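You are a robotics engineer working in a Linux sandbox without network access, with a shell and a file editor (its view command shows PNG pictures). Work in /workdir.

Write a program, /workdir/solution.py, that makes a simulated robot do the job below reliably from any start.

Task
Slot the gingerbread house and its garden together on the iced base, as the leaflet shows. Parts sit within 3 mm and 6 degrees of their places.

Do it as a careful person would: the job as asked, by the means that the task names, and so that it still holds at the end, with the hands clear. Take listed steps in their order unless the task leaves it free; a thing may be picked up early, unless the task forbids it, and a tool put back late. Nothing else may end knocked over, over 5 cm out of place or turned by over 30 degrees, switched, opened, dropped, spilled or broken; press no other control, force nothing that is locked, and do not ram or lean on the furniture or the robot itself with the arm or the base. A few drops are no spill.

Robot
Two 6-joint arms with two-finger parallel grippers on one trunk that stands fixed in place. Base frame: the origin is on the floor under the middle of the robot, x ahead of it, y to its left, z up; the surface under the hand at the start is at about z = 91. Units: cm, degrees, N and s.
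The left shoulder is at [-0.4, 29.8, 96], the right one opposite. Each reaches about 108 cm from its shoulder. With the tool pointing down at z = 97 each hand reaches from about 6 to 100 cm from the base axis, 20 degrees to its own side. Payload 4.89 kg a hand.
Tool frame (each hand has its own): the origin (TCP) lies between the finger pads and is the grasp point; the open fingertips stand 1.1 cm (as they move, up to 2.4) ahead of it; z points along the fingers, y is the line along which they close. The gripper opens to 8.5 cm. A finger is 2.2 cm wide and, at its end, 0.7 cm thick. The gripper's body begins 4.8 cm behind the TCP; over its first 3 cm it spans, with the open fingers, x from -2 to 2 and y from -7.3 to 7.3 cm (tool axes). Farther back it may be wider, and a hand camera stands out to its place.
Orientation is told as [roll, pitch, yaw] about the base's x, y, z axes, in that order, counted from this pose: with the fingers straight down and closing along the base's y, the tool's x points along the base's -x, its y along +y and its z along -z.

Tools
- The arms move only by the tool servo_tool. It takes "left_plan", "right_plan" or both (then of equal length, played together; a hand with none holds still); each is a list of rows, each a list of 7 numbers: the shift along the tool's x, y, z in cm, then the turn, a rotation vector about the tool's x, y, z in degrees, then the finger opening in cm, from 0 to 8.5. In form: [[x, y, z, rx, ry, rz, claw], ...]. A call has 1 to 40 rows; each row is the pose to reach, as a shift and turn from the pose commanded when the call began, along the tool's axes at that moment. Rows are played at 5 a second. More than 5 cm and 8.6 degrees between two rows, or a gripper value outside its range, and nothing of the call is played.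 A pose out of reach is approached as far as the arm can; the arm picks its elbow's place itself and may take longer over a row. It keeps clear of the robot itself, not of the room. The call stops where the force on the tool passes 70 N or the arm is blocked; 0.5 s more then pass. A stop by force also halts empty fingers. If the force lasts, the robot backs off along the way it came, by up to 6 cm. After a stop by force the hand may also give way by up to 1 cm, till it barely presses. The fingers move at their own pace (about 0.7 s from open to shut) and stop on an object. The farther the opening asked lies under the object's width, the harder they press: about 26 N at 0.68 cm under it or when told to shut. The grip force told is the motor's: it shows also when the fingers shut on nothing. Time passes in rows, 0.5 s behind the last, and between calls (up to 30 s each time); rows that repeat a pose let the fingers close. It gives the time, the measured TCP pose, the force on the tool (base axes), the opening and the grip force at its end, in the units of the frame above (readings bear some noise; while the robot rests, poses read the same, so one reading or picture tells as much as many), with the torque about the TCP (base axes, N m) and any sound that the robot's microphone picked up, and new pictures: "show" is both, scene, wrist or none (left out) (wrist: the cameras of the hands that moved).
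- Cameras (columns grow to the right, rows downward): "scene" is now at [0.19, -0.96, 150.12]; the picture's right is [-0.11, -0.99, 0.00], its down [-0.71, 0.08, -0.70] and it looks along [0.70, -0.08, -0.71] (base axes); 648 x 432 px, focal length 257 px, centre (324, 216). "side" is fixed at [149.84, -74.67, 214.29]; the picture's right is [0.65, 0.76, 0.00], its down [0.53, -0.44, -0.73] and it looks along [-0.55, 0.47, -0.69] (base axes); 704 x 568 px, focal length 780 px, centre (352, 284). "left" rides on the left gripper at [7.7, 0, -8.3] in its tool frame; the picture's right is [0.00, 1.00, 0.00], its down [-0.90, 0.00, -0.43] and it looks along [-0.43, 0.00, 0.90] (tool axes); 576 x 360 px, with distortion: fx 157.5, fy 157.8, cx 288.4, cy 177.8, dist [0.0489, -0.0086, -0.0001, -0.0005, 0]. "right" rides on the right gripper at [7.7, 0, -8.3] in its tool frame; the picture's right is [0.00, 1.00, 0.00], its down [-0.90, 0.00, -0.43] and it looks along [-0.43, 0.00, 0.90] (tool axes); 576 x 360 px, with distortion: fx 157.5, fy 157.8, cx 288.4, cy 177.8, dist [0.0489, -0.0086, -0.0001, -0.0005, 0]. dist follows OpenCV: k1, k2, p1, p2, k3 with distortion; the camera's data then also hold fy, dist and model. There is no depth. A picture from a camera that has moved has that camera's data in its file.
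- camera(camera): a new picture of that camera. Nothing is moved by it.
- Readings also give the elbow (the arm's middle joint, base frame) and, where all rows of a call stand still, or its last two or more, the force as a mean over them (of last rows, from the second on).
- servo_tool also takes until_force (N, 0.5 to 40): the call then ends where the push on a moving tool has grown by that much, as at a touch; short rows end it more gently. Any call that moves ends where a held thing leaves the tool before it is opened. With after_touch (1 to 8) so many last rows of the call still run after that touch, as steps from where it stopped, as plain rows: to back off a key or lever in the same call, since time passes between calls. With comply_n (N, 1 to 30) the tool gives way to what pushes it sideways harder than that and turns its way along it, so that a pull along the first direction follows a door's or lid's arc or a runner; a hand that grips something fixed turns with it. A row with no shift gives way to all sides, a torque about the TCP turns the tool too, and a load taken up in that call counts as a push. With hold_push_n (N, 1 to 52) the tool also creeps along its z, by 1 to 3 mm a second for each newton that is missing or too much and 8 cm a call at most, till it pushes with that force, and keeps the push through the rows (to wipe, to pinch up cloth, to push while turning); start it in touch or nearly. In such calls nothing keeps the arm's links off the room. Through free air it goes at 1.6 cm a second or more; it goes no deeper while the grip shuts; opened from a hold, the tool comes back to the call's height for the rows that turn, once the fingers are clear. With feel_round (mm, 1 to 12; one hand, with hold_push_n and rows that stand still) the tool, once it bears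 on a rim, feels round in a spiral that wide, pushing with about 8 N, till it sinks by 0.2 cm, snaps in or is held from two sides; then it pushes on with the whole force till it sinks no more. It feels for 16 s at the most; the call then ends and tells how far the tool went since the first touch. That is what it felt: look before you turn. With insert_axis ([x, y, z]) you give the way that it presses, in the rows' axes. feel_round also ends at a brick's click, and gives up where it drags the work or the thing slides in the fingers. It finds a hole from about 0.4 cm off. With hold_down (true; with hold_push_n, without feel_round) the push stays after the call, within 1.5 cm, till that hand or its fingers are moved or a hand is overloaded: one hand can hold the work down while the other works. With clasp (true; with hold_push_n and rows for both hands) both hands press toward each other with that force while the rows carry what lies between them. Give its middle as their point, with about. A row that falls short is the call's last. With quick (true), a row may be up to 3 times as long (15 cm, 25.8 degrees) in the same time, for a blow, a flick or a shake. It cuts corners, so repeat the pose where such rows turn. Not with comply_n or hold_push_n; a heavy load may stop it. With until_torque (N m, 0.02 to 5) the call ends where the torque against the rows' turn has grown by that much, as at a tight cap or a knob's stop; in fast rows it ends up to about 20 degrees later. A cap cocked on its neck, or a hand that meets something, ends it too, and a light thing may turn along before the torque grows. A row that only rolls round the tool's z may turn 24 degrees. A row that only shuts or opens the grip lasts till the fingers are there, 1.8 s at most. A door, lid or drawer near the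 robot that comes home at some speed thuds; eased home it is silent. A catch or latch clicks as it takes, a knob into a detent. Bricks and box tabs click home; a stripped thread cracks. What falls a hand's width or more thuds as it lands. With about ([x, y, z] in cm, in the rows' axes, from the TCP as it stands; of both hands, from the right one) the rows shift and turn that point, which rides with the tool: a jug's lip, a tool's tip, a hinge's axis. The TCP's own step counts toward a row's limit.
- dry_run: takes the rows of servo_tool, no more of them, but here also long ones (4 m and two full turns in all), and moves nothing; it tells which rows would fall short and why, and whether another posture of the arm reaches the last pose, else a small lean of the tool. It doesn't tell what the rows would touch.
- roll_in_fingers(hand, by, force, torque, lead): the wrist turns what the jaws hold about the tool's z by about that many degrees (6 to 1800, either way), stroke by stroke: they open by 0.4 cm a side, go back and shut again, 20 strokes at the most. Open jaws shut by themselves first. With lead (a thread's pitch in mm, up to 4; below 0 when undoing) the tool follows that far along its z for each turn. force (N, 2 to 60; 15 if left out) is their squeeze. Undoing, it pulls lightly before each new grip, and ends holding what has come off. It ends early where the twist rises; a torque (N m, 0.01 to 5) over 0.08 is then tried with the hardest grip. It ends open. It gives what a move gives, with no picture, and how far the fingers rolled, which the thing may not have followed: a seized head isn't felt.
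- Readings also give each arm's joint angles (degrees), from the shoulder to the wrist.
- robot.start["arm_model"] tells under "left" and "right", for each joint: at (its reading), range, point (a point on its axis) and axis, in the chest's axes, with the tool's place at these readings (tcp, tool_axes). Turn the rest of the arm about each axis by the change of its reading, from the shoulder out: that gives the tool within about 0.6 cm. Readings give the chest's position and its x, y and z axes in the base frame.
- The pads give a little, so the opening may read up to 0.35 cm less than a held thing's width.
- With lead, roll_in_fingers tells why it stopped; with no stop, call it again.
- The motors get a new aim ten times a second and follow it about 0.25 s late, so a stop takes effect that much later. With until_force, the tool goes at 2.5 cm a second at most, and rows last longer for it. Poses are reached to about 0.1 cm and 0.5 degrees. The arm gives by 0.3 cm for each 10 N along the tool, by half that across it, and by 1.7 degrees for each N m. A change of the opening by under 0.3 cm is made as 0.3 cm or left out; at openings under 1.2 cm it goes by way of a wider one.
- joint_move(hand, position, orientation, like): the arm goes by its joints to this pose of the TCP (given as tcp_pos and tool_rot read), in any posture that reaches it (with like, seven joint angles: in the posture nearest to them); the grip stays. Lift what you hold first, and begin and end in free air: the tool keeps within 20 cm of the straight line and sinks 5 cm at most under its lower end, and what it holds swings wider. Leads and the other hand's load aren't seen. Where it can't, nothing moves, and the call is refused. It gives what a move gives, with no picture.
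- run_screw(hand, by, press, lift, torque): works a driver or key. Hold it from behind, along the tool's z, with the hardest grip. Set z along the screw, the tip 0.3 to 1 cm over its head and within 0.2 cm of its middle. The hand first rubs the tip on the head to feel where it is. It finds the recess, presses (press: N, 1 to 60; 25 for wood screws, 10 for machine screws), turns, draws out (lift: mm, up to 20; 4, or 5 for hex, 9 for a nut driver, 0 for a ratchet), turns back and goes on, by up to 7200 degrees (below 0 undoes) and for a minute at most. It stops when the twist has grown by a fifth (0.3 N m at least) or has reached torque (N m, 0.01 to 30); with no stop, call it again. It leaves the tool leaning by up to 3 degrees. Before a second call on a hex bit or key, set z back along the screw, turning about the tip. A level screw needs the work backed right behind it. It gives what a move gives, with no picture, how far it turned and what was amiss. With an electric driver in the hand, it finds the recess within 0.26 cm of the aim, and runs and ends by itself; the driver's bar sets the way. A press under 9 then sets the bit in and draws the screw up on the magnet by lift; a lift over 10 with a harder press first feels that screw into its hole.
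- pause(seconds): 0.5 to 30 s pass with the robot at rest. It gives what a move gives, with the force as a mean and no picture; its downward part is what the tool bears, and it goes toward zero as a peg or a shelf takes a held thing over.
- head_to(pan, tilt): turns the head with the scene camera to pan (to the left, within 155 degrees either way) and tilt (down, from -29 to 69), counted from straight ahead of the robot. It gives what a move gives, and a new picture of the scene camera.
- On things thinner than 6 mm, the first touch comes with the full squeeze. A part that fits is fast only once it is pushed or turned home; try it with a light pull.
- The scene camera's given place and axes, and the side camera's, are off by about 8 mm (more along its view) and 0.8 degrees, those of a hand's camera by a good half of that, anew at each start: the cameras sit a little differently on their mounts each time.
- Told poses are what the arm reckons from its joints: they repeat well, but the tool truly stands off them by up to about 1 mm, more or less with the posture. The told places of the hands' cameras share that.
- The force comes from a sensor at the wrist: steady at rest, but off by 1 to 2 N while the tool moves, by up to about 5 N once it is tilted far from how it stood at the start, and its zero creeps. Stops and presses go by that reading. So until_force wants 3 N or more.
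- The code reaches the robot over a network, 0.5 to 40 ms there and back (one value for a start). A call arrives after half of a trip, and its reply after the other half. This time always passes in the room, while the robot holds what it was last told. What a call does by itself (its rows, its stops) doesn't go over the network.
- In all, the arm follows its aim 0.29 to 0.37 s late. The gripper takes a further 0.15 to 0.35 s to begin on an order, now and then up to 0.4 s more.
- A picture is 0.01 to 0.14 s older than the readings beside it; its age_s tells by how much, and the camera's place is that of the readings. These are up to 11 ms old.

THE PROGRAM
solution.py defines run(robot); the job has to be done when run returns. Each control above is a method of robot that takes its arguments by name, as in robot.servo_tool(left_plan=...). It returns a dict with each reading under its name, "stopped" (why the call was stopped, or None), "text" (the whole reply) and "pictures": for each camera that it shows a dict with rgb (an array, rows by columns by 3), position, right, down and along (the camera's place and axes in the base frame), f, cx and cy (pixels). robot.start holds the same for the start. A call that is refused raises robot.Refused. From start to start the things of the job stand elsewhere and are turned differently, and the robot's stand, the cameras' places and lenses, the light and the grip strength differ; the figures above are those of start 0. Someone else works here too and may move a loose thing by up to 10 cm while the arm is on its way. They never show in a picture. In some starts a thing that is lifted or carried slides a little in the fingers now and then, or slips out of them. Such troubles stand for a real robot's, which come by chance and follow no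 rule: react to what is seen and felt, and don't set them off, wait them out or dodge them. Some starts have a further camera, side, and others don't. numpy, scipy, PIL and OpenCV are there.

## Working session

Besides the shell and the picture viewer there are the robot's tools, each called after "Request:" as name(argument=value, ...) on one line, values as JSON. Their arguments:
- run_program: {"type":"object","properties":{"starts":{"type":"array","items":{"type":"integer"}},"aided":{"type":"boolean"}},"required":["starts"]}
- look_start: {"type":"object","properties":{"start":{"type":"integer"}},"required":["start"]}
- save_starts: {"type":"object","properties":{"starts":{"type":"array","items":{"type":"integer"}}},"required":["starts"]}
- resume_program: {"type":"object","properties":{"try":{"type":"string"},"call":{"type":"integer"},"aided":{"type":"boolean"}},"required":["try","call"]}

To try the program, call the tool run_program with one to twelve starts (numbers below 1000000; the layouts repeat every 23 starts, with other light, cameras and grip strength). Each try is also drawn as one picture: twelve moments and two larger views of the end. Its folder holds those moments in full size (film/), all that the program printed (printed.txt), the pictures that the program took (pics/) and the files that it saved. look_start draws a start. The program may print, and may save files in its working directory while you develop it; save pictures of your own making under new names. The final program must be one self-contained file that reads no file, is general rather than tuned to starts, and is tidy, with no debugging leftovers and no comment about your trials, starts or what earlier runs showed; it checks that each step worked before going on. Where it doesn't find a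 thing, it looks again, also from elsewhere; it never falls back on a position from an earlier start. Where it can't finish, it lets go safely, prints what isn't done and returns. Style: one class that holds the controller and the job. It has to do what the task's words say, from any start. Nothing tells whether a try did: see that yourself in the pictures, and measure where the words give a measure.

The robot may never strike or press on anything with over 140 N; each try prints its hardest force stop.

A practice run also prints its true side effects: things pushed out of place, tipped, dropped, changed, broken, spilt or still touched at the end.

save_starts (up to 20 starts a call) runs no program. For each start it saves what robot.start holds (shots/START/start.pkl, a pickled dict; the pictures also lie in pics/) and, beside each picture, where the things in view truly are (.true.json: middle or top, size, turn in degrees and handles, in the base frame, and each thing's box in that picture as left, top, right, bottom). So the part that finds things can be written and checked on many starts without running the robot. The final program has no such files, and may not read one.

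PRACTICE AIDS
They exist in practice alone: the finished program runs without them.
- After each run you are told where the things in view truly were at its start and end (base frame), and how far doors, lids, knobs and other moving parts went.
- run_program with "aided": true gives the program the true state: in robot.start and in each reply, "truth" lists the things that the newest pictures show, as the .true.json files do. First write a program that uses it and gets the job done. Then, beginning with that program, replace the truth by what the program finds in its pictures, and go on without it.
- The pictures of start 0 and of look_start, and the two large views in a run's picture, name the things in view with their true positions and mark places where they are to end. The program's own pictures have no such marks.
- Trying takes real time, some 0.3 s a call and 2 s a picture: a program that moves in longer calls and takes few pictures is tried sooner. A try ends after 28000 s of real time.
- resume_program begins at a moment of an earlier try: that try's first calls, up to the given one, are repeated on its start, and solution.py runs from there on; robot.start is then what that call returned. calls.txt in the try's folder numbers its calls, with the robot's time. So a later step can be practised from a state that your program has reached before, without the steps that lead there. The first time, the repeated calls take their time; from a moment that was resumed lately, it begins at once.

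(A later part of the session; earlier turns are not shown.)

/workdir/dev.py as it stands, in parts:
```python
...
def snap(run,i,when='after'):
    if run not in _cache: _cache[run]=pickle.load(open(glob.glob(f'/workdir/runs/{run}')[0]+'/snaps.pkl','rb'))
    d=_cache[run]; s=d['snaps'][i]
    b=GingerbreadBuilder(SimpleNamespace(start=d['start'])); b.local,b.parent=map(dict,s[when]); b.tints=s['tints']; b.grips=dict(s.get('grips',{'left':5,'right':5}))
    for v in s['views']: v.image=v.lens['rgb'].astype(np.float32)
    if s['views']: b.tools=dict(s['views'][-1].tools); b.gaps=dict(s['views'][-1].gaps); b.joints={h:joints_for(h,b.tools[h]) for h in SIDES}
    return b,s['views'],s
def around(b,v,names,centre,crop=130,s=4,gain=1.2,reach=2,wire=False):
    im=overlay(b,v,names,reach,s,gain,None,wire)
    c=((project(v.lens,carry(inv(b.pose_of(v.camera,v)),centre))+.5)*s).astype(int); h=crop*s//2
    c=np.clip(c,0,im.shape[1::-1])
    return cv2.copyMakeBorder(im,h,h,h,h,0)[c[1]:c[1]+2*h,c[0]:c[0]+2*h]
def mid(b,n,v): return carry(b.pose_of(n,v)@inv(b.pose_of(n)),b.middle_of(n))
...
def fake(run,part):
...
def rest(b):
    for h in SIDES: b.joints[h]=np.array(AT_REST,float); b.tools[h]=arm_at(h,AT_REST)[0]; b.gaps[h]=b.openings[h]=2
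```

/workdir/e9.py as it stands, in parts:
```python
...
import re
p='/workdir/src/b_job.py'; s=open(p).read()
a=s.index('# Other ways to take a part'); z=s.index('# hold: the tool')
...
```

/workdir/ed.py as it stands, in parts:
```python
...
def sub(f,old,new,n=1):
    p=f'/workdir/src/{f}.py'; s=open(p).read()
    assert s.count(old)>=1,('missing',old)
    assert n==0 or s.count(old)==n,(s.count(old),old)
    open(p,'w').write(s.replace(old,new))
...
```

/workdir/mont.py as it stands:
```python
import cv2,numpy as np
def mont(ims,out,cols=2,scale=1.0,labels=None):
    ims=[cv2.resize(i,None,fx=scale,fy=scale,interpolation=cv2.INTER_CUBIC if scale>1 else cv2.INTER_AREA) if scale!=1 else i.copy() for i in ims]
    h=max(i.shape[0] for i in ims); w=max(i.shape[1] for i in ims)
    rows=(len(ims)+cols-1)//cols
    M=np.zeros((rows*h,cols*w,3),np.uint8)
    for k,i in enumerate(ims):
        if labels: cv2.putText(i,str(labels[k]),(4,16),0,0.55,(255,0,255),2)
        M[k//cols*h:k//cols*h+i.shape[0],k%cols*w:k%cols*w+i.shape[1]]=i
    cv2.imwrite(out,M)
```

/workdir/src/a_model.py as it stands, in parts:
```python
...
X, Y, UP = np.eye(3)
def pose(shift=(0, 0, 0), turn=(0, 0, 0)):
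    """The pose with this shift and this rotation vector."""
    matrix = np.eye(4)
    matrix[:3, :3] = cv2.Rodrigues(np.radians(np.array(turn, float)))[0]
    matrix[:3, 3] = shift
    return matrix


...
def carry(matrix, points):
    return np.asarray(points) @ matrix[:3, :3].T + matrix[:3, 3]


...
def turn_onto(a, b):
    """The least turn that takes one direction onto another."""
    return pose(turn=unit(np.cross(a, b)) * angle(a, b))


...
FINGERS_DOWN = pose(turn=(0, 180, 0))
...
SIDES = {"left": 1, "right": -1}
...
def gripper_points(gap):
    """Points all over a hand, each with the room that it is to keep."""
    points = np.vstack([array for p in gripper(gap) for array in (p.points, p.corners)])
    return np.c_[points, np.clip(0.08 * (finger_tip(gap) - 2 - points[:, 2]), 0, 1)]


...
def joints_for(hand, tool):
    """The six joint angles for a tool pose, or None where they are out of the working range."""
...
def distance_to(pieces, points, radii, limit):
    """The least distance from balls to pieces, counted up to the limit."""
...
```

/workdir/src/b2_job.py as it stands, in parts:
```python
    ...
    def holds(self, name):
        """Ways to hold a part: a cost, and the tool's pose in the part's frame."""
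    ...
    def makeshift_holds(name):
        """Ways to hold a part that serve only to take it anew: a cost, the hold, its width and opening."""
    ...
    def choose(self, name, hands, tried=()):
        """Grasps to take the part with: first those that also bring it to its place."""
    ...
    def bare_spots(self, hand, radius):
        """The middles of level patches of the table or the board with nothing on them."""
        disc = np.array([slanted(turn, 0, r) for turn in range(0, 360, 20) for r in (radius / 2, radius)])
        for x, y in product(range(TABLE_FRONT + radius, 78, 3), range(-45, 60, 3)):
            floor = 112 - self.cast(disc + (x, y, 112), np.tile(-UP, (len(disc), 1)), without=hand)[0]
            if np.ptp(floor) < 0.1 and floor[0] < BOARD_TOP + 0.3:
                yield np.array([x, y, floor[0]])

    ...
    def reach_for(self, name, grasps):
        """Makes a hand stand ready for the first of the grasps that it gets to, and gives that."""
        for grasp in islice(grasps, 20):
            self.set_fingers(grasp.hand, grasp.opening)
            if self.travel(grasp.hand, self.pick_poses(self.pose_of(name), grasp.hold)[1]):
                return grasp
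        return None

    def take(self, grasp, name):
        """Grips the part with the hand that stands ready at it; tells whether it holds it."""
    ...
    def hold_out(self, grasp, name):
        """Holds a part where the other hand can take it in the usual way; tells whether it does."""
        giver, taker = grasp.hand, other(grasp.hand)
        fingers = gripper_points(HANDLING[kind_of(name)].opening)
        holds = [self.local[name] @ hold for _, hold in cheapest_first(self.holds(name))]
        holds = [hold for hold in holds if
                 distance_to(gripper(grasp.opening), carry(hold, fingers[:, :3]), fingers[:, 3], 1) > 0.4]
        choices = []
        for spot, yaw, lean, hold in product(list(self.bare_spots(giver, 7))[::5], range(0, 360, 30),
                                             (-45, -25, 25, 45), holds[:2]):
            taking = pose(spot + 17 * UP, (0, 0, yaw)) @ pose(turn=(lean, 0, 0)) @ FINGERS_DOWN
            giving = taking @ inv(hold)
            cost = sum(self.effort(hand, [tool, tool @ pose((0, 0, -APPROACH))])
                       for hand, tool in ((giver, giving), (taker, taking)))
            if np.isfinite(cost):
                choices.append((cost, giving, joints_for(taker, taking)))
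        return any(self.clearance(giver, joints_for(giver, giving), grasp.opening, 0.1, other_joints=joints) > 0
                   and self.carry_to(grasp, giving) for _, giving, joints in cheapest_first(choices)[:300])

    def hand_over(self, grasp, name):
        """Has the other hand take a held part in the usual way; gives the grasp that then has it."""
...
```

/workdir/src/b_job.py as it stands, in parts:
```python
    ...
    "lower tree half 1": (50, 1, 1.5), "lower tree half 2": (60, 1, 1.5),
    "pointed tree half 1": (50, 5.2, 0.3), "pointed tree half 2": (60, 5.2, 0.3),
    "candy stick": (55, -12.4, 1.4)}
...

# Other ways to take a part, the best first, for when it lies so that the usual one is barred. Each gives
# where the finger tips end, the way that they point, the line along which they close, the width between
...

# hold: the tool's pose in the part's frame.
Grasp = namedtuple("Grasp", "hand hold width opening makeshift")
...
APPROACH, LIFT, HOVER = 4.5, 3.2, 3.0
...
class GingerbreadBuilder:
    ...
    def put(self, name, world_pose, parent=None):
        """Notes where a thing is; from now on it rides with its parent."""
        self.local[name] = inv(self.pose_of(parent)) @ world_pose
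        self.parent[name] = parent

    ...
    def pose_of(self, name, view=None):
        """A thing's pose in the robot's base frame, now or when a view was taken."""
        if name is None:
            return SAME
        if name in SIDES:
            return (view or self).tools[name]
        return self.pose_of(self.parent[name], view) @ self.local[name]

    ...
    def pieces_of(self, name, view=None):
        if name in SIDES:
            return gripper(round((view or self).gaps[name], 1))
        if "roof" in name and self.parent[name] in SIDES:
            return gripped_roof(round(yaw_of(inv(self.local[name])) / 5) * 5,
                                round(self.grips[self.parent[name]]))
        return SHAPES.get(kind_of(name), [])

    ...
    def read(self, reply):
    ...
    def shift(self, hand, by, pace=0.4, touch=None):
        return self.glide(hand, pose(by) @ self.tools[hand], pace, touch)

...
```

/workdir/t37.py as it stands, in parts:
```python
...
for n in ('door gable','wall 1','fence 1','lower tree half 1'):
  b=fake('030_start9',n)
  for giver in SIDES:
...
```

```bash
cd /workdir && ./lgs 032_start21 80 | grep -v "^[0-9]* *lower\|^[0-9]* *let_go" | head -150
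```

```text
80 rec#19 red lollipop True mid [76.91 10.35 93.04] yaw 23.9 tilt 80.9 [1.0, 0.83, 0.9] 
86 rec#22 red lollipop True mid [76.89 10.31 93.1 ] yaw 25.3 tilt 83.5 [1.0, 0.74, 1.0] 
94 rec#26 yellow lollipop True mid [74.95 -4.75 93.11] yaw -24.7 tilt 81.4 [1.0, 1.0, 0.78] 
101 rec#29 yellow lollipop True mid [74.96 -4.74 93.15] yaw -25.0 tilt 82.4 [1.0, 0.88, 0.87] 
108 rec#30 window gable True off rack [-0.06 0. 0.02 0.07 0.03 0.02] [0.91, 0.59, 0.74] 
114 take window gable left True gap 0.68 grip 26.0 lean 0 F [-0.6 0.61 0.15] 
118 DROP window gable [70.63 10.43 113.8 ]
118 place window gable False lean 6 
120 set_down window gable mid [70.63 10.43 94.6 ] yaw -80.7 tilt 6.2 
126 rec#31 window gable True mid [70.84 8.94 98.76] yaw 99.6 tilt 0.5 [0.98, 0.97, 0.87] 
132 rec#32 window gable True mid [70.85 8.93 98.74] yaw -80.6 tilt 0.4 [0.8, 0.88, 0.89] 
139 take window gable right True gap 0.65 grip 29.1 lean 10 F [1.06 -0.06 0.58] 
156 place window gable True lean 10 (6s)
163 rec#40 window gable True off place [0.02 0.02 0.04 -0.26 -0.19 0.54] [0.86, 0.92, 0.91] 
163 assemble window gable ==== True (16s)
169 rec#41 door gable True off rack [-0.05 0.02 0.01 -0.02 -0.01 0. ] [0.8, 0.58, 0.6] 
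174 take door gable left True gap 0.78 grip 8.5 lean 0 F [-0.58 -0.13 -0.06] 
178 DROP door gable [66.95 25.85 108.36]
178 place door gable False lean 1 
180 set_down door gable mid [66.95 25.85 94.6 ] yaw -80.7 tilt 0.5 
186 rec#42 door gable True mid [62.57 25.2 99.64] yaw -86.2 tilt 43.4 [0.65, 0.69, 0.61] 
192 rec#43 door gable True mid [62.55 25.22 99.59] yaw -86.6 tilt 43.6 [0.53, 0.61, 0.66] 
197 take door gable right True gap 0.78 grip 6.8 lean 44 F [1.85 -0.37 0.22] 
214 place door gable True lean 0 (13s)
221 rec#49 door gable True off place [-0.04 0.02 0.08 -0.25 0.06 0.12] [0.74, 0.85, 0.84] 
221 assemble door gable ==== True (28s)
227 rec#50 wall 1 True off rack [-0.09 0.08 -0.01 -0.26 0.03 0.1 ] [0.95, 0.95, 0.89] 
232 take wall 1 left True gap 0.78 grip 6.3 lean 0 F [-1.03 0.1 0.23] 
236 DROP wall 1 [52.35 7.38 108.06]
236 place wall 1 False lean 0 
238 set_down wall 1 mid [52.35 7.38 94.6 ] yaw 9.3 tilt 0.3 
244 rec#51 wall 1 True mid [53.38 7.49 99.37] yaw -175.1 tilt 142.9 [0.46, 0.53, 0.5] 
250 rec#52 wall 1 False mid [53.43 7.59 99.69] yaw -178.6 tilt 151.3 [0.26, 0.51, 0.17] 
256 rec#53 wall 1 True mid [53.43 7.97 99.83] yaw -176.1 tilt 167.8 [0.46, 0.67, 0.81] 
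262 rec#54 wall 1 True mid [53.47 7.96 99.85] yaw -176.1 tilt 167.7 [0.58, 0.91, 0.64] 
263 reach_for wall 1 NO GRASP 
269 rec#55 wall 1 True mid [53.43 7.98 99.86] yaw -176.1 tilt 167.9 [0.77, 0.53, 0.75] 
270 reach_for wall 1 NO GRASP 
276 rec#56 wall 1 True mid [53.45 7.98 99.84] yaw -176.0 tilt 167.7 [0.79, 0.65, 0.74] 
277 reach_for wall 1 NO GRASP 
283 rec#57 wall 1 True mid [53.41 7.99 99.84] yaw -176.2 tilt 167.9 [0.78, 0.54, 0.76] 
283 assemble wall 1 ==== False (30s)
289 rec#58 wall 2 True off rack [-0.07 -0.06 -0. 0.12 -0.02 0.07] [0.78, 0.91, 0.93] 
295 take wall 2 left True gap 0.78 grip 7.3 lean 0 F [-0.46 0.15 -0.24] 
299 DROP wall 2 [53.83 -0.99 110.26]
299 place wall 2 False lean 0 
301 set_down wall 2 mid [53.83 -0.99 94.6 ] yaw 10.5 tilt 0.1 
308 rec#59 wall 2 True mid [54.63 -2.11 99.4 ] yaw -170.6 tilt 112.3 [0.4, 0.45, 0.45] 
314 rec#60 wall 2 True mid [54.55 -2.66 101.95] yaw -170.2 tilt 45.1 [0.6, 0.74, 0.88] 
319 take wall 2 right True gap 0.78 grip 5.8 lean 45 F [-2.66 1.54 -2.13] 
342 place wall 2 True lean 1 (8s)
349 rec#66 wall 2 True off place [0.07 0.04 -0.02 0.01 0.16 -0.1 ] [0.56, 0.94, 0.92] 
349 assemble wall 2 ==== True (23s)
355 rec#67 LT 1 True off rack [0.02 0. -0.04 -0. -0.03 0.11] [0.31, 0.84, 0.78] 
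360 take LT 1 right True gap 0.71 grip 28.5 lean 0 F [0. 0.79 0.17] 
364 DROP LT 1 [57.24 -11.13 105.09]
364 place LT 1 False lean 0 
366 set_down LT 1 mid [57.24 -11.13 94.6 ] yaw -80.3 tilt 0.3 
372 rec#68 LT 1 True mid [52.42 -9.02 94.86] yaw -108.5 tilt 90.1 [0.66, 0.81, 0.65] 
378 rec#69 LT 1 True mid [52.51 -9.03 94.88] yaw 71.7 tilt 89.5 [0.74, 0.83, 0.68] 
379 reach_for LT 1 NO GRASP 
385 rec#70 LT 1 True mid [52.5 -9.03 94.88] yaw 71.4 tilt 89.8 [0.94, 0.59, 0.7] 
386 reach_for LT 1 NO GRASP 
392 rec#71 LT 1 True mid [52.48 -9.02 94.89] yaw 71.4 tilt 89.6 [0.86, 0.58, 0.67] 
393 reach_for LT 1 NO GRASP 
399 rec#72 LT 1 True mid [52.49 -9.02 94.88] yaw 71.4 tilt 89.7 [0.89, 0.61, 0.72] 
399 assemble LT 1 ==== False (26s)
405 rec#73 LT 2 True off rack [0.02 0.02 -0. -0.05 0.07 0.02] [0.26, 0.75, 0.73] 
410 take LT 2 right True gap 0.81 grip 7.0 lean 0 F [0.5 0.18 0.1 ] 
414 DROP LT 2 [61.65 -24.73 112.37]
414 place LT 2 False lean 0 
416 set_down LT 2 mid [61.65 -24.73 94.6 ] yaw -95.0 tilt 0.3 
422 rec#74 LT 2 True mid [61.66 -24.74 96.47] yaw -95.1 tilt 0.8 [0.58, 0.9, 0.92] 
428 rec#75 LT 2 True mid [61.69 -24.71 96.48] yaw 85.4 tilt 0.4 [0.62, 0.82, 0.85] 
434 take LT 2 right True gap 0.71 grip 27.5 lean 0 F [0.52 0.33 -0.12] 
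451 place LT 2 True lean 1 (10s)
460 rec#81 LT 2 True off place [-0.03 0.02 -0.06 -0.33 0.14 0.08] [0.61, 0.81, 0.71] 
460 assemble LT 2 ==== True (24s)
466 rec#82 PT 2 True off rack [-0.02 0.01 0.01 0.01 -0.01 0.05] [0.61, 1.0, 0.98] 
473 take PT 2 right True gap 0.81 grip 7.8 lean 0 F [0.69 0.5 0.29] 
477 DROP PT 2 [57.32 -13.95 109.88]
477 place PT 2 False lean 0 
479 set_down PT 2 mid [57.32 -13.95 94.6 ] yaw -13.4 tilt 0.2 
485 rec#83 PT 2 True mid [57.42 -13.99 99.48] yaw 160.9 tilt 0.3 [0.76, 0.87, 0.84] 
491 rec#84 PT 2 True mid [57.42 -13.98 99.46] yaw 161.6 tilt 0.3 [0.74, 0.8, 0.77] 
497 take PT 2 left True gap 0.78 grip 27.2 lean 0 F [-0.33 0.26 -0.05] 
520 place PT 2 True lean 1 (7s)
528 rec#90 PT 2 True off place [0.05 0.02 0.01 -0.19 -0.02 -0.28] [0.8, 0.86, 0.67] 
528 assemble PT 2 ==== True (19s)
534 rec#91 fence 1 True off rack [-0. -0.03 -0.01 0.03 0.07 0.08] [0.71, 0.62, 0.49] 
540 take fence 1 right True gap 0.78 grip 6.6 lean 0 F [0.77 0.55 0.77] 
544 DROP fence 1 [40.1 6.23 114.91]
544 place fence 1 False lean 1 
546 set_down fence 1 mid [40.1 6.23 94.6 ] yaw -80.4 tilt 0.6 
553 rec#92 fence 1 True mid [40.17 6.23 96.87] yaw 99.8 tilt 0.2 [0.94, 0.89, 0.83] 
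560 rec#93 fence 1 True mid [40.17 6.23 96.89] yaw 99.7 tilt 0.3 [0.96, 0.97, 0.88] 
566 take fence 1 left True gap 0.68 grip 24.7 lean 0 F [-0.56 0.14 -0.75] 
584 place fence 1 True lean 1 (7s)
591 rec#99 fence 1 True off place [-0.04 0.07 -0.01 -0.36 -0.22 0.12] [1.0, 0.85, 0.72] 
591 assemble fence 1 ==== True (22s)
598 rec#100 fence 2 True off rack [0.02 0.01 0.04 -0.05 0.05 0.05] [0.77, 0.48, 0.89] 
604 take fence 2 right True gap 0.78 grip 7.4 lean 0 F [0.56 0.7 0.27] 
608 DROP fence 2 [46.6 -7.83 107.46]
608 place fence 2 False lean 1 
610 set_down fence 2 mid [46.6 -7.83 94.6 ] yaw -85.8 tilt 0.5 
616 rec#101 fence 2 True mid [44.78 -5.16 95.01] yaw -93.0 tilt 91.0 [0.73, 0.75, 0.84] 
622 rec#102 fence 2 True mid [44.82 -5.14 94.98] yaw 85.9 tilt 92.0 [0.82, 0.87, 0.88] 
629 take fence 2 left MAKESHIFT True gap 5.80 grip 5.1 lean 2 F [-0.26 -0.06 0.69] 
643 take fence 2 right True gap 0.71 grip 23.9 lean 42 F [1.51 0.46 0.43] 
645 hand_over fence 2 left -> right (5s)
669 place fence 2 True lean 3 (8s)
676 rec#108 fence 2 True off place [-0.06 0.12 0. 0.11 0.41 0.21] [1.0, 0.83, 0.81] 
676 assemble fence 2 ==== True (25s)
```

```bash
cd /workdir && ./lgs 032_start16 90 | grep -v "^[0-9]* *lower\|^[0-9]* *let_go\|off rack\|set_down\|place.*False" | cut -c1-95 | head -120; cat dev.py t35.py
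```

```text
93 rec#26 yellow lollipop True mid [45.19 -2.04 92.52] yaw -50.2 tilt 96.3 [1.0, 0.88, 0.74] 
99 rec#29 yellow lollipop True mid [45.2 -2.03 92.51] yaw -53.7 tilt 99.1 [1.0, 0.76, 0.79] 
112 take window gable left True gap 0.76 grip 5.5 lean 1 F [-0.51 0.31 0.61] 
116 DROP window gable [65.62 21.7 110.53]
124 rec#31 window gable True mid [72.9 22.66 94.7 ] yaw -45.1 tilt 88.2 [0.33, 0.62, 0.53] 
130 rec#32 window gable True mid [72.87 22.64 94.68] yaw -45.0 tilt 87.7 [0.49, 0.67, 0.57] 
136 take window gable left MAKESHIFT True gap 2.43 grip 4.8 lean 14 F [0.59 0.2 1.26] 
150 take window gable right True gap 0.76 grip 7.0 lean 45 F [-0.33 -0.16 1.15] 
152 hand_over window gable left -> right 
168 place window gable True lean 0 
175 rec#38 window gable True off place [-0.06 0. 0.09 -0.08 -0.13 -0.11] [0.91, 0.89, 0.92] 
175 assemble window gable ==== True (17s)
187 take door gable left True gap 0.76 grip 7.8 lean 1 F [-0.96 -0.03 0.19] 
191 DROP door gable [70.81 26.12 108.32]
199 rec#40 door gable True mid [67.05 22.12 95.01] yaw 131.0 tilt 89.1 [0.6, 0.46, 0.5] 
205 rec#41 door gable True mid [67.06 22.14 94.96] yaw -48.7 tilt 88.0 [0.58, 0.53, 0.48] 
212 STOP stopped in row 6 (left hand): the held thing left the tool; the commanded pose is now 
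214 take door gable left MAKESHIFT True gap 6.35 grip 5.5 lean 2 F [-0.27 -0.15 0.54] 
228 take door gable right True gap 0.76 grip 10.2 lean 45 F [0.28 -0.7 1.23] 
230 hand_over door gable left -> right (5s)
247 place door gable True lean 10 (5s)
254 rec#47 door gable True off place [0. -0.03 0.08 -0.04 0.07 -0.02] [0.82, 0.81, 0.85] 
254 assemble door gable ==== True (22s)
265 take wall 1 left True gap 0.76 grip 8.3 lean 0 F [-0.6 0.1 0.76] 
269 DROP wall 1 [49.12 19.97 113.45]
277 rec#49 wall 1 False mid [47.14 18.89 95.98] yaw 43.7 tilt 113.0 [0.2, 0.14, 0.71] 
283 rec#50 wall 1 True mid [45.6 16.64 96.63] yaw -140.1 tilt 17.6 [0.62, 0.5, 0.4] 
289 rec#51 wall 1 True mid [45.68 16.79 97.38] yaw -140.1 tilt 9.6 [0.41, 0.29, 0.57] 
290 reach_for wall 1 NO GRASP 
296 rec#52 wall 1 True mid [45.98 16.69 97.62] yaw -143.9 tilt 9.7 [0.54, 0.19, 0.64] 
297 reach_for wall 1 NO GRASP 
303 rec#53 wall 1 True mid [45.87 16.63 97.6 ] yaw -143.9 tilt 9.4 [0.54, 0.35, 0.57] 
304 reach_for wall 1 NO GRASP 
310 rec#54 wall 1 True mid [45.92 16.66 97.6 ] yaw -144.0 tilt 9.9 [0.6, 0.29, 0.6] 
310 assemble wall 1 ==== False (33s)
321 take wall 2 left True gap 0.61 grip 26.9 lean 0 F [-0.15 0.83 0.7 ] 
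325 DROP wall 2 [57.35 20.93 106.28]
333 rec#56 wall 2 True mid [61.97 23.29 94.82] yaw 107.5 tilt 90.3 [0.8, 0.7, 0.8] 
339 rec#57 wall 2 True mid [61.95 23.29 94.82] yaw -72.5 tilt 89.6 [0.59, 0.69, 0.86] 
349 take wall 2 right MAKESHIFT True gap 5.85 grip 5.1 lean 1 F [-0.77 0.04 1.5 ] 
366 take wall 2 left True gap 0.72 grip 4.2 lean 44 F [-1.75 -0.56 -1.46] 
368 hand_over wall 2 right -> left (9s)
392 place wall 2 True lean 12 (8s)
399 rec#63 wall 2 True off place [-0.02 0.09 -0.1 0.68 -0.16 0.06] [0.93, 0.86, 0.83] 
399 assemble wall 2 ==== True (29s)
413 take LT 1 right True gap 0.80 grip 9.4 lean 10 F [-0.84 0.45 0.06] 
417 DROP LT 1 [62.84 18.84 101.88]
426 rec#65 LT 1 True mid [62.83 18.81 98.85] yaw 2.4 tilt 0.4 [0.8, 0.92, 0.96] 
432 rec#66 LT 1 True mid [62.82 18.85 98.89] yaw -177.6 tilt 0.5 [0.88, 0.88, 0.87] 
437 take LT 1 left True gap 0.72 grip 29.1 lean 0 F [-0.32 0.3 0.64] 
456 place LT 1 True lean 0 (4s)
463 rec#72 LT 1 True off place [0.03 0.04 -0.07 0.51 -0.13 0.12] [0.86, 0.78, 0.74] 
463 assemble LT 1 ==== True (18s)
475 take LT 2 right True gap 0.72 grip 29.4 lean 0 F [-0.76 0.23 0.36] 
479 DROP LT 2 [71.67 -15.92 103.65]
487 rec#74 LT 2 False mid [76.68 -14.3 94.61] yaw 88.3 tilt 137.2 [0.24, 0.92, 0.32] 
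493 rec#75 LT 2 False mid [76.63 -13.85 94.87] yaw 89.1 tilt 151.0 [0.36, 0.22, 0.96] 
518 rec#77 LT 2 True mid [65.85 -0.45 95.03] yaw 102.3 tilt 116.8 [0.94, 0.69, 0.69] 
524 rec#78 LT 2 True mid [65.83 -0.46 95.06] yaw 103.5 tilt 116.2 [0.66, 0.79, 0.51] 
526 reach_for LT 2 NO GRASP 
532 rec#79 LT 2 True mid [65.8 -0.52 95.07] yaw 106.2 tilt 116.3 [0.66, 0.63, 0.65] 
533 reach_for LT 2 NO GRASP 
539 rec#80 LT 2 True mid [65.79 -0.51 95.1 ] yaw 105.7 tilt 116.3 [0.71, 0.64, 0.67] 
540 reach_for LT 2 NO GRASP 
546 rec#81 LT 2 True mid [65.8 -0.49 95.09] yaw 106.1 tilt 116.3 [0.71, 0.66, 0.74] 
546 assemble LT 2 ==== False (32s)
559 take PT 1 right True gap 0.72 grip 27.9 lean 20 F [-0.39 0.11 0.08] 
563 DROP PT 1 [75.36 0.41 104.14]
572 rec#83 PT 1 True mid [74.45 0.85 97.02] yaw 172.9 tilt 0.6 [0.68, 0.88, 0.81] 
578 rec#84 PT 1 True mid [74.44 0.86 97.01] yaw 173.7 tilt 0.5 [0.64, 0.69, 0.78] 
584 take PT 1 left True gap 0.72 grip 6.7 lean 1 F [-0.64 0.22 0.55] 
605 place PT 1 True lean 1 (6s)
612 rec#90 PT 1 True off place [-0.07 0.05 -0.05 0.19 0.2 -0.31] [0.8, 0.86, 0.65] 
612 assemble PT 1 ==== True (17s)
626 take fence 1 right True gap 0.76 grip 4.1 lean 0 F [-0.98 -0.05 0.08] 
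630 DROP fence 1 [45.44 3.16 99.68]
639 rec#92 fence 1 True mid [45.45 3.15 96.85] yaw -5.1 tilt 0.0 [0.9, 0.86, 0.93] 
645 rec#93 fence 1 True mid [45.46 3.14 96.87] yaw -5.3 tilt 0.3 [0.97, 0.92, 0.77] 
650 take fence 1 left True gap 0.76 grip 7.6 lean 0 F [-0.64 0.51 0.41] 
669 place fence 1 True lean 1 
676 rec#99 fence 1 True off place [-0.03 -0.01 0.12 -0.29 -0.21 -0.08] [1.0, 0.91, 0.87] 
676 assemble fence 1 ==== True (16s)
689 take fence 2 right True gap 0.76 grip 5.2 lean 0 F [-0.67 -0.45 0.31] 
693 DROP fence 2 [58.12 -0.27 99.47]
701 rec#101 fence 2 True mid [58.05 -0.28 94.38] yaw -12.9 tilt 2.3 [0.66, 0.94, 0.88] 
707 rec#102 fence 2 True mid [58.07 -0.26 94.44] yaw 167.2 tilt 0.2 [0.7, 0.99, 0.73] 
712 take fence 2 left True gap 0.76 grip 4.2 lean 0 F [-0.45 0. 0.1 ] 
733 place fence 2 True lean 1 (5s)
740 rec#108 fence 2 True off place [-0.01 -0.11 0.11 -0.29 -0.17 -0.17] [1.0, 0.78, 0.82] 
740 assemble fence 2 ==== True (15s)
import sys,glob,pickle,importlib,time
import numpy as np, cv2
from types import SimpleNamespace
sys.path.insert(0,'/workdir')
src=''.join(open(f'/workdir/src/{f}.py').read() for f in ('a_model','b_job','b2_job'))
exec(compile(src,'core','exec'),globals())
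from util import truth,start,load
from mont import mont
np.set_printoptions(suppress=True,precision=2,linewidth=170)
def survey(path):
    d=pickle.load(open(glob.glob(f'/workdir/runs/{path}')[0]+'/survey.pkl','rb'))
    b=GingerbreadBuilder(SimpleNamespace(start=d['start'])); b.local=d['local']; b.parent=d['parent']
    for _,v in d['views']: v.image=v.lens['rgb'].astype(np.float32)
    return b,d['views']
def overlay(b,v,names,reach=2,s=2,gain=1.0,crop=None,wire=False):
    im=cv2.resize(np.clip(v.image[:,:,::-1]*gain,0,255).astype(np.uint8),None,fx=s,fy=s,interpolation=cv2.INTER_CUBIC)
    allp=[]
    for n in names:
        tc=inv(b.pose_of(v.camera,v))@b.pose_of(n,v)
        if wire:
            for p in b.pieces_of(n,v):
                X=carry(tc,p.points); X=X[X[:,2]>0.5]
                for q in project(v.lens,X): cv2.circle(im,tuple(((q+.5)*s-.5).round().astype(int).tolist()),0,(0,255,255),-1); allp.append(q)
            continue
        e=b.edges(n,v,reach)
        if not e: continue
        P=project(v.lens,carry(tc,e.points)); err=b.edge_errors(e)
        for p,q,r in zip(P,e.pixels,err):
            a=tuple(((p+.5)*s-.5).round().astype(int).tolist()); c=tuple(((q+.5)*s-.5).round().astype(int).tolist())
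            cv2.line(im,a,c,(255,0,255),1); cv2.circle(im,a,0 if s<3 else 1,(0,255,0) if abs(r)<.8 else (0,0,255),-1); allp.append(p)
    if crop and allp:
        c=((np.min(allp,0)+np.max(allp,0))/2*s).astype(int); h=crop*s//2
        im=cv2.copyMakeBorder(im,h,h,h,h,0)[c[1]:c[1]+2*h,c[0]:c[0]+2*h]
    return im
def showmaps(v):
    m=colour_maps(v.image); im=np.zeros_like(v.image)
    for k,c in dict(ginger=(0,100,200),green=(0,255,0),pink=(255,0,255),red=(0,0,255),yellow=(0,255,255),hole=(255,100,0),white=(50,50,50)).items(): im+=m[k][...,None]*np.array(c,np.float32)
    return im.clip(0,255).astype(np.uint8)
_cache={}
def snap(run,i,when='after'):
    if run not in _cache: _cache[run]=pickle.load(open(glob.glob(f'/workdir/runs/{run}')[0]+'/snaps.pkl','rb'))
    d=_cache[run]; s=d['snaps'][i]
    b=GingerbreadBuilder(SimpleNamespace(start=d['start'])); b.local,b.parent=map(dict,s[when]); b.tints=s['tints']; b.grips=dict(s.get('grips',{'left':5,'right':5}))
    for v in s['views']: v.image=v.lens['rgb'].astype(np.float32)
    if s['views']: b.tools=dict(s['views'][-1].tools); b.gaps=dict(s['views'][-1].gaps); b.joints={h:joints_for(h,b.tools[h]) for h in SIDES}
    return b,s['views'],s
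def around(b,v,names,centre,crop=130,s=4,gain=1.2,reach=2,wire=False):
    im=overlay(b,v,names,reach,s,gain,None,wire)
    c=((project(v.lens,carry(inv(b.pose_of(v.camera,v)),centre))+.5)*s).astype(int); h=crop*s//2
    c=np.clip(c,0,im.shape[1::-1])
    return cv2.copyMakeBorder(im,h,h,h,h,0)[c[1]:c[1]+2*h,c[0]:c[0]+2*h]
def mid(b,n,v): return carry(b.pose_of(n,v)@inv(b.pose_of(n)),b.middle_of(n))
class Fake:
    """kinematic stand-in for planning tests"""
    class Refused(Exception): pass
    def __init__(s,start): s.start=start; s.calls=0
def fake(run,part):
    d=glob.glob(f'/workdir/runs/{run}')[0]
    calls,local,parent,tints,openings=pickle.load(open(d+'/states.pkl','rb'))[part]
    b=GingerbreadBuilder(Fake(start(int(d.split('start')[-1])))); b.local,b.parent,b.tints=dict(local),dict(parent),tints
    for h in SIDES: b.joints[h]=np.array(AT_REST,float); b.tools[h]=arm_at(h,AT_REST)[0]; b.gaps[h]=b.openings[h]=2
    def play(hand,rows,**o):
        T=b.tools[hand]@step(rows[-1]); j=joints_for(hand,T); b.robot.calls+=1
        if j is None: return {'stopped':'reach'}
        b.tools[hand]=T; b.joints[hand]=j; b.gaps[hand]=b.openings[hand]; b.grips[hand]=0
        for n in b.riders(hand): b.gaps[hand]=max(b.gaps[hand],b.width.get(hand,0)); b.grips[hand]=5
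        return {'stopped':None}
    b.play=play; b.width={}; b.snap=lambda h:None; b.tumble=b.fit=lambda *a,**k:None; b.match=lambda *a:1
    def grip(g): b.width[g.hand]=b.gaps[g.hand]=g.width; b.openings[g.hand]=g.width-.2; b.grips[g.hand]=5; return True
    b.grip=grip
    return b
def rest(b):
    for h in SIDES: b.joints[h]=np.array(AT_REST,float); b.tools[h]=arm_at(h,AT_REST)[0]; b.gaps[h]=b.openings[h]=2
from dev import *
b,V,S=snap('031_start16',55); n='wall 1'; rest(b)
for hold,w,op in b.makeshift_holds(n):
  T=b.pose_of(n)@hold
  if T[2,2]<0:
    P=gripper_points(op); pts=carry(T,P[:,:3])
    print(T[:3,3],[joints_for(h,T) is not None for h in SIDES],{k:round(d,2) for k in b.local if k!=n and b.pieces_of(k) and (d:=distance_to(b.pieces_of(k),carry(inv(b.pose_of(k)),pts),P[:,3],1))<.3})
im=[around(b,V[0],[n],mid(b,n,V[0]),200,2,wire=True)]
for n,i in (('wall 2',66),('lower tree half 1',94)):
    b,V,S=snap('031_start16',i); rest(b); im.append(around(b,V[0],[n],mid(b,n,V[0]),200,2,wire=True))
    how=HANDLING[kind_of(n)]; usual=pose((0,0,how.pinch))@FINGERS_DOWN; hold,w,op=next(b.makeshift_holds(n))
    P=gripper_points(op); print(n,distance_to(gripper(2.0),carry(inv(usual)@hold,P[:,:3]),P[:,3],5))
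    P=gripper_points(2.0); print([round(distance_to(gripper(w),carry(inv(hold)@h,P[:,:3]),P[:,3],5),1) for c,h in b.holds(n) if c<1.3])
mont(im,'pics/a.png',3,1,['']*3)
```

```bash
cd /workdir && cat > t38.py <<'E'
from dev import *
import collections
ims=[]
for run,i,n in (('032_start21',57,'wall 1'),('032_start21',72,'lower tree half 1'),('032_start16',54,'wall 1'),('032_start16',81,'lower tree half 2')):
    b,V,S=snap(run,i); rest(b); print(run,n)
    for v in V[:3]: ims.append(around(b,v,[n],mid(b,n,v),200,2,wire=True))
    rows=[]
    for cost,(hold,w,op,_) in b.makeshift_holds(n):
        T=b.pose_of(n)@hold
        if T[2,2]<-0.3:
            P=gripper_points(op); pts=carry(T,P[:,:3])
            d={k:round(d,2) for k in b.local if k!=n and b.pieces_of(k) and (d:=distance_to(b.pieces_of(k),carry(inv(b.pose_of(k)),pts),P[:,3],1))<.15}
            rows.append((-min([1,*d.values()]),w,cost,[joints_for(h,T) is not None for h in SIDES],d))
    for r in sorted(rows,key=lambda r:r[0])[:4]: print('  ',r)
mont(ims,'pics/a.png',3,1,['']*len(ims))
E
python3 t38.py
```

```text
032_start21 wall 1
032_start21 lower tree half 1
   (np.float64(0.52), 6.4, 21.0, [True, True], {'wall 2': np.float64(-0.52)})
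   (np.float64(0.52), 6.4, 21.0, [True, True], {'wall 2': np.float64(-0.52)})
   (np.float64(0.52), 6.4, 21.0, [True, True], {'wall 2': np.float64(-0.52)})
   (np.float64(0.52), 6.4, 21.0, [True, True], {'wall 2': np.float64(-0.52)})
032_start16 wall 1
   (np.float64(0.57), 1.45, 25.5, [True, True], {'door gable': np.float64(-0.39), 'base': np.float64(-0.57)})
   (np.float64(0.85), 1.45, 25.5, [True, True], {'door gable': np.float64(-0.85), 'base': np.float64(-0.53)})
   (np.float64(1.64), 1.45, 25.5, [False, True], {'table': np.float64(-0.25), 'board': np.float64(-1.25), 'door gable': np.float64(-0.39), 'base': np.float64(-1.64)})
   (np.float64(2.03), 1.45, 25.5, [True, True], {'table': np.float64(-0.22), 'board': np.float64(-1.28), 'door gable': np.float64(-0.85), 'base': np.float64(-2.03)})
032_start16 lower tree half 2
```

View /workdir/pics/a.png

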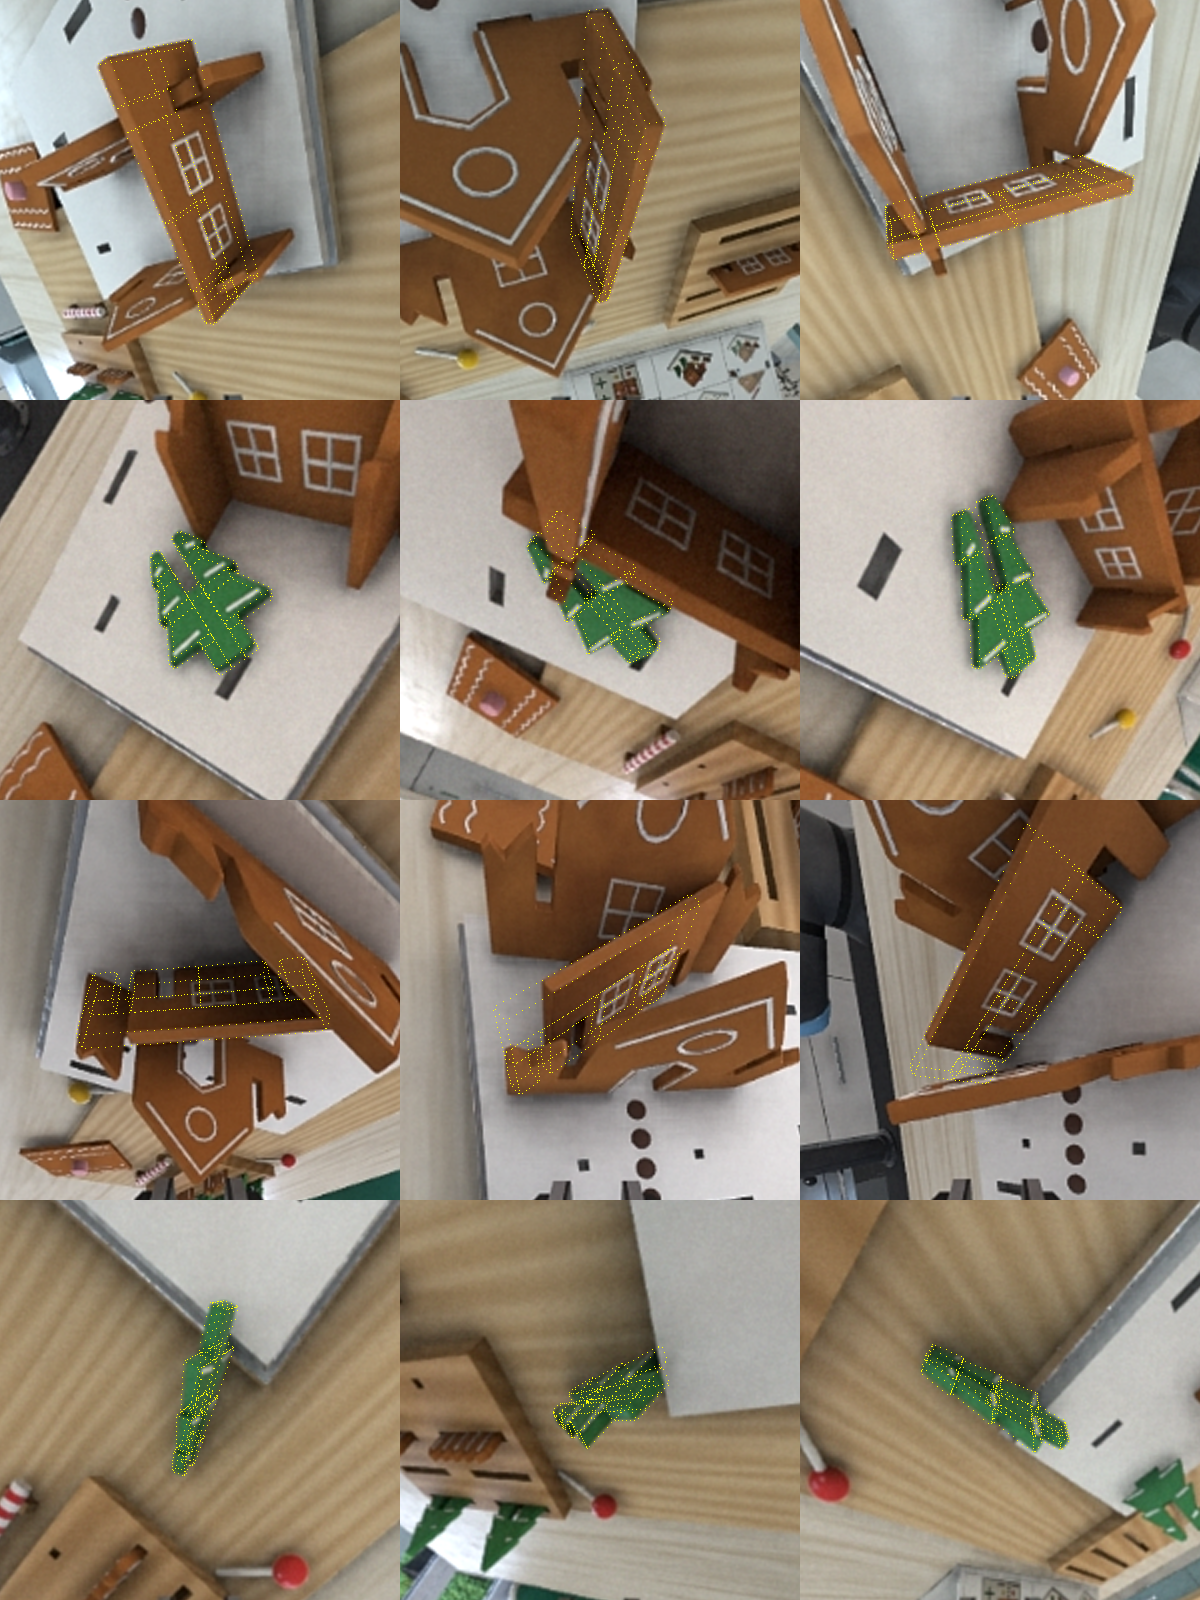

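```bash
cd /workdir && cat t32.py | head -40; cat ed.py
```

```text
from dev import *
import itertools
run=sys.argv[1]
for n in sys.argv[2:]:
  for k in range(2):
    b=fake(run,n); rng=np.random.default_rng(k+len(n)); spots=[s for s in b.bare_spots("left",6) if -25<s[1]<35]; spot=spots[rng.integers(len(spots))]
    c=np.mean(bounds_of(SHAPES[kind_of(n)]),axis=0)
    b.put(n,pose(spot+.4*UP,(0,0,rng.uniform(0,360)))@pose(turn=(90,0,0))@pose(-c)); t=time.time()
    g=b.reach_for(n,b.choose(n,SIDES,[]))
    if not g: print(n,spot,'no grasp'); continue
    ok=b.take(g,n); b.shift(g.hand,LIFT*UP); t1=time.time()
    g2=b.hand_over(g,n)
    print(n,spot,g.hand,g.makeshift,ok,'->',g2.hand,b.tools['left'][:3,3],b.tools['left'][:3,2],b.tools['right'][:3,2],'%.0f %.0f s'%(t1-t,time.time()-t1),b.robot.calls,flush=True)
import re
def sub(f,old,new,n=1):
    p=f'/workdir/src/{f}.py'; s=open(p).read()
    assert s.count(old)>=1,('missing',old)
    assert n==0 or s.count(old)==n,(s.count(old),old)
    open(p,'w').write(s.replace(old,new))
def method(f,name,new):
    """replace a def (method or function) up to the next def/decorator/section at the same depth"""
    p=f'/workdir/src/{f}.py'; s=open(p).read()
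    m=re.search(r'^( *)def '+name+r'\(',s,re.M); ind=m.group(1)
    e=re.search(r'\n+(?= {0,%d}[^ \n])'%len(ind),s[m.end():])
    end=m.end()+e.start() if e else len(s.rstrip('\n'))
    open(p,'w').write(s[:m.start()]+new.strip('\n')+s[end:])
```

```bash
cd /workdir && cat > e10.py <<'E'
from ed import *
s=open('src/b_job.py').read()
a=s.index('# Other ways to take a part'); b=s.index('# hold: the tool')
new='''
def by_faces(*spots):
    """Holds on a plate's faces at these x and z, the fingers pointing so far from its z axis."""
    return [((x, 0, z), pose(turn=(0, -turn, 0))[:3, 2], Y, 0.8, 2) for x, z, turn in spots]


# Other ways to take a part, the best first, for when it lies so that the usual one is barred. Each gives
# where the finger tips end, the way that they point, the line along which they close, the width between
# them and their opening.
GABLE_HOLDS = [((6.75, 0.15, 4.25), Y, X, 2.55, 2.8),
               *by_faces((3.2, 6.6, 135), (6.2, 2.3, 90), (5.9, 1.4, 45), (3, 1, 0))]
TREE_HOLDS = [((0, 0.2, 3.9), Y, X, 5.2, 6.4), ((0, 0.2, 1.3), Y, X, 6.4, 7.4), ((0, 0.2, 6.3), Y, X, 3.7, 4.8),
              *by_faces((0.9, 2.2, 90), (1.1, 2.3, 45), (0.7, 3.9, 120), (0, 1.5, 0))]
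STICK_HOLDS = [(0.3 * way - 2.7 * UP, way, np.cross(way, UP), 0.65, 2)
               for way in (pose(turn=(0, 0, turn))[:3, 0] for turn in range(0, 91, 15))]
MAKESHIFTS = {
    "window gable": GABLE_HOLDS, "door gable": [((4.75, 0.2, 2.6), Y, X, 6.5, 7.6), *GABLE_HOLDS],
    "wall": [*[((x, 0.2, 3), Y, UP, 6, 7) for x in (3.4, 5.7, 1.7, 0)], ((5.68, 0.15, 1.3), Y, X, 1.45, 1.7),
             *by_faces((4.8, 4.4, 90), (2.7, 1.4, 0), (0, 1.4, 0), (2.7, 1.8, 40), (3.3, 4.5, 170))],
    "fence": [((0, 0.2, 1.4), Y, X, 6, 7), ((0.6, 0.2, 1.05), Y, UP, 4.5, 5.5),
              *by_faces((1.7, 1.2, 90), (1.4, 0.9, 45), (0, 0.3, 0))],
    "roof": [((-3.3, 0, 0), X, UP, 0.8, 2), ((0, -4.9, 0), Y, UP, 0.8, 2)], "candy stick": [],
    "lower tree half": TREE_HOLDS, "pointed tree half": TREE_HOLDS,
    "red lollipop": STICK_HOLDS, "yellow lollipop": STICK_HOLDS}

'''
open('src/b_job.py','w').write(s[:a]+new+s[b:])
sub('b2_job','''        for spot, yaw, lean, hold in product(list(self.bare_spots(giver, 7))[::5], range(0, 360, 30),
                                             (-45, -25, 25, 45), holds[:2]):
            taking = pose(spot + 17 * UP, (0, 0, yaw)) @ pose(turn=(lean, 0, 0)) @ FINGERS_DOWN
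            giving = taking @ inv(hold)
''','''        for spot, yaw, share, hold in product(list(self.bare_spots(giver, 7))[::5], range(0, 360, 30),
                                              (0.5, 0.3), holds[:2] + holds[2::10]):
            pointing = turn_onto(UP * (1 - share) + hold[:3, 2] * share + 0.01 * X, -UP)
            giving = pose(spot + 17 * UP, (0, 0, yaw)) @ pointing
            taking = giving @ hold
''')
E
python3 e10.py; cat > t39.py <<'E'
from dev import *
def trial(b,n,tag):
    t=time.time(); g=b.reach_for(n,b.choose(n,SIDES,[]))
    if not g: print(n,tag,'no grasp'); return
    ok=b.take(g,n); b.shift(g.hand,LIFT*UP); t1=time.time()
    g2=b.hand_over(g,n) if g.makeshift else g
    print(n,tag,g.hand,g.makeshift,g.width,ok,'->',g2.hand,b.tools['left'][:3,3],b.tools['left'][:3,2],b.tools['right'][:3,2],'%.0f %.0f s'%(t1-t,time.time()-t1),b.robot.calls,flush=True)
k=int(sys.argv[1])
if k<3:
    run,i,n=(('032_start21',57,'wall 1'),('032_start16',54,'wall 1'),('032_start16',81,'lower tree half 2'))[k]
    s,V,S=snap(run,i); b=fake(run,n); b.local,b.parent=s.local,s.parent; trial(b,n,run)
else:
    n=['window gable','door gable','wall 1','lower tree half 1','pointed tree half 2','fence 1'][k-3]
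    for turn in ((90,0,0),(0,90,0),(0,180,0)):
        b=fake('030_start9',n); rng=np.random.default_rng(k+turn[1]); spots=[s for s in b.bare_spots("left",6) if -25<s[1]<35]; spot=spots[rng.integers(len(spots))]
        R=pose(turn=(0,0,rng.uniform(0,360)))@pose(turn=turn); P=carry(R,np.vstack([p.corners for p in b.pieces_of(n)])); c=P.mean(0); c[2]=P[:,2].min()
        b.put(n,pose(spot-c)@R); trial(b,n,turn)
E
nproc; for k in 0 1 2 3 4 5 6 7 8; do OMP_NUM_THREADS=1 python3 t39.py $k > /tmp/o$k 2>&1 & done; wait; cat /tmp/o[0-8]
```

```text
2
wall 1 032_start21 left True 0.8 True -> right [ 64.89  18.65 110.76] [ 0.47 -0.81 -0.35] [-0.47  0.82 -0.33] 5 47 s 12
wall 1 032_start16 no grasp
lower tree half 2 032_start16 right True 0.8 True -> left [ 42.63 -26.75 107.22] [-0.66 -0.38 -0.64] [ 0.3   0.17 -0.94] 4 17 s 11
window gable (90, 0, 0) right True 2.55 True -> right [ 52.3   47.1  132.69] [ 0. -0. -1.] [ 0.  0. -1.] 2 7 s 4
window gable (0, 90, 0) right False 0.8 True -> right [ 52.3   47.1  132.69] [ 0. -0. -1.] [ 0.83  0.23 -0.5 ] 5 0 s 3
window gable (0, 180, 0) left True 0.8 True -> right [ 67.    -7.76 110.65] [-0.   -0.94 -0.33] [ 0.    0.94 -0.35] 2 12 s 11
door gable (90, 0, 0) right True 6.5 True -> right [ 52.3   47.1  132.69] [ 0. -0. -1.] [ 0.  0. -1.] 2 7 s 4
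door gable (0, 90, 0) left False 0.8 True -> left [ 55.84   4.58 104.2 ] [-0.18  0.74 -0.64] [ 0.  0. -1.] 4 0 s 3
door gable (0, 180, 0) right True 0.8 True -> left [ 64.67  12.23 102.77] [ 0.47 -0.82 -0.33] [-0.47  0.81 -0.35] 2 14 s 11
wall 1 (90, 0, 0) left True 6 True -> right [ 65.45  -9.2  112.31] [ 0.34 -0.62 -0.7 ] [ 0.16  0.78 -0.61] 8 14 s 12
wall 1 (0, 90, 0) right True 0.8 True -> left [ 67.43   7.44 104.01] [ 0.38 -0.66 -0.65] [-0.25  0.44 -0.86] 2 16 s 12
wall 1 (0, 180, 0) right True 0.8 True -> right [ 66.94   9.96 124.94] [ 0.25  0.15 -0.96] [ 0.47  0.81 -0.35] 2 8 s 14
lower tree half 1 (90, 0, 0) left True 5.2 True -> right [ 39.48  26.03 111.16] [-0.55 -0.45 -0.7 ] [ 0.02  0.83 -0.55] 4 14 s 12
lower tree half 1 (0, 90, 0) right True 0.8 True -> left [ 33.72 -24.32 107.32] [ 0.42 -0.73 -0.54] [-0.19  0.33 -0.92] 2 16 s 12
lower tree half 1 (0, 180, 0) right True 0.8 True -> left [ 70.    -4.29 107.76] [-0.   -0.88 -0.47] [ 0.   0.8 -0.6] 2 7 s 11
pointed tree half 2 (90, 0, 0) right True 5.2 True -> left [ 32.06 -26.96 111.11] [ 0.52 -0.5  -0.69] [-0.61  0.35 -0.71] 3 12 s 14
pointed tree half 2 (0, 90, 0) left True 0.8 True -> left [ 37.  36. 108.] [-0.24 -0.14 -0.96] [-0.54  0.45 -0.71] 3 22 s 13
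pointed tree half 2 (0, 180, 0) left True 0.8 True -> right [ 65.2   -8.88 111.85] [ 0.4  -0.69 -0.6 ] [-0.39  0.68 -0.62] 1 6 s 12
fence 1 (90, 0, 0) right True 6 True -> left [ 35.32 -27.65 108.24] [ 0.62 -0.36 -0.7 ] [-0.61  0.35 -0.71] 4 21 s 14
fence 1 (0, 90, 0) left False 0.8 True -> left [55.4 10.1 99.8] [-0.46  0.62 -0.64] [ 0.  0. -1.] 5 0 s 4
fence 1 (0, 180, 0) left True 0.8 True -> left [ 37.  24. 108.] [-0.81 -0.47 -0.35] [-0.54  0.45 -0.71] 3 16 s 14
```

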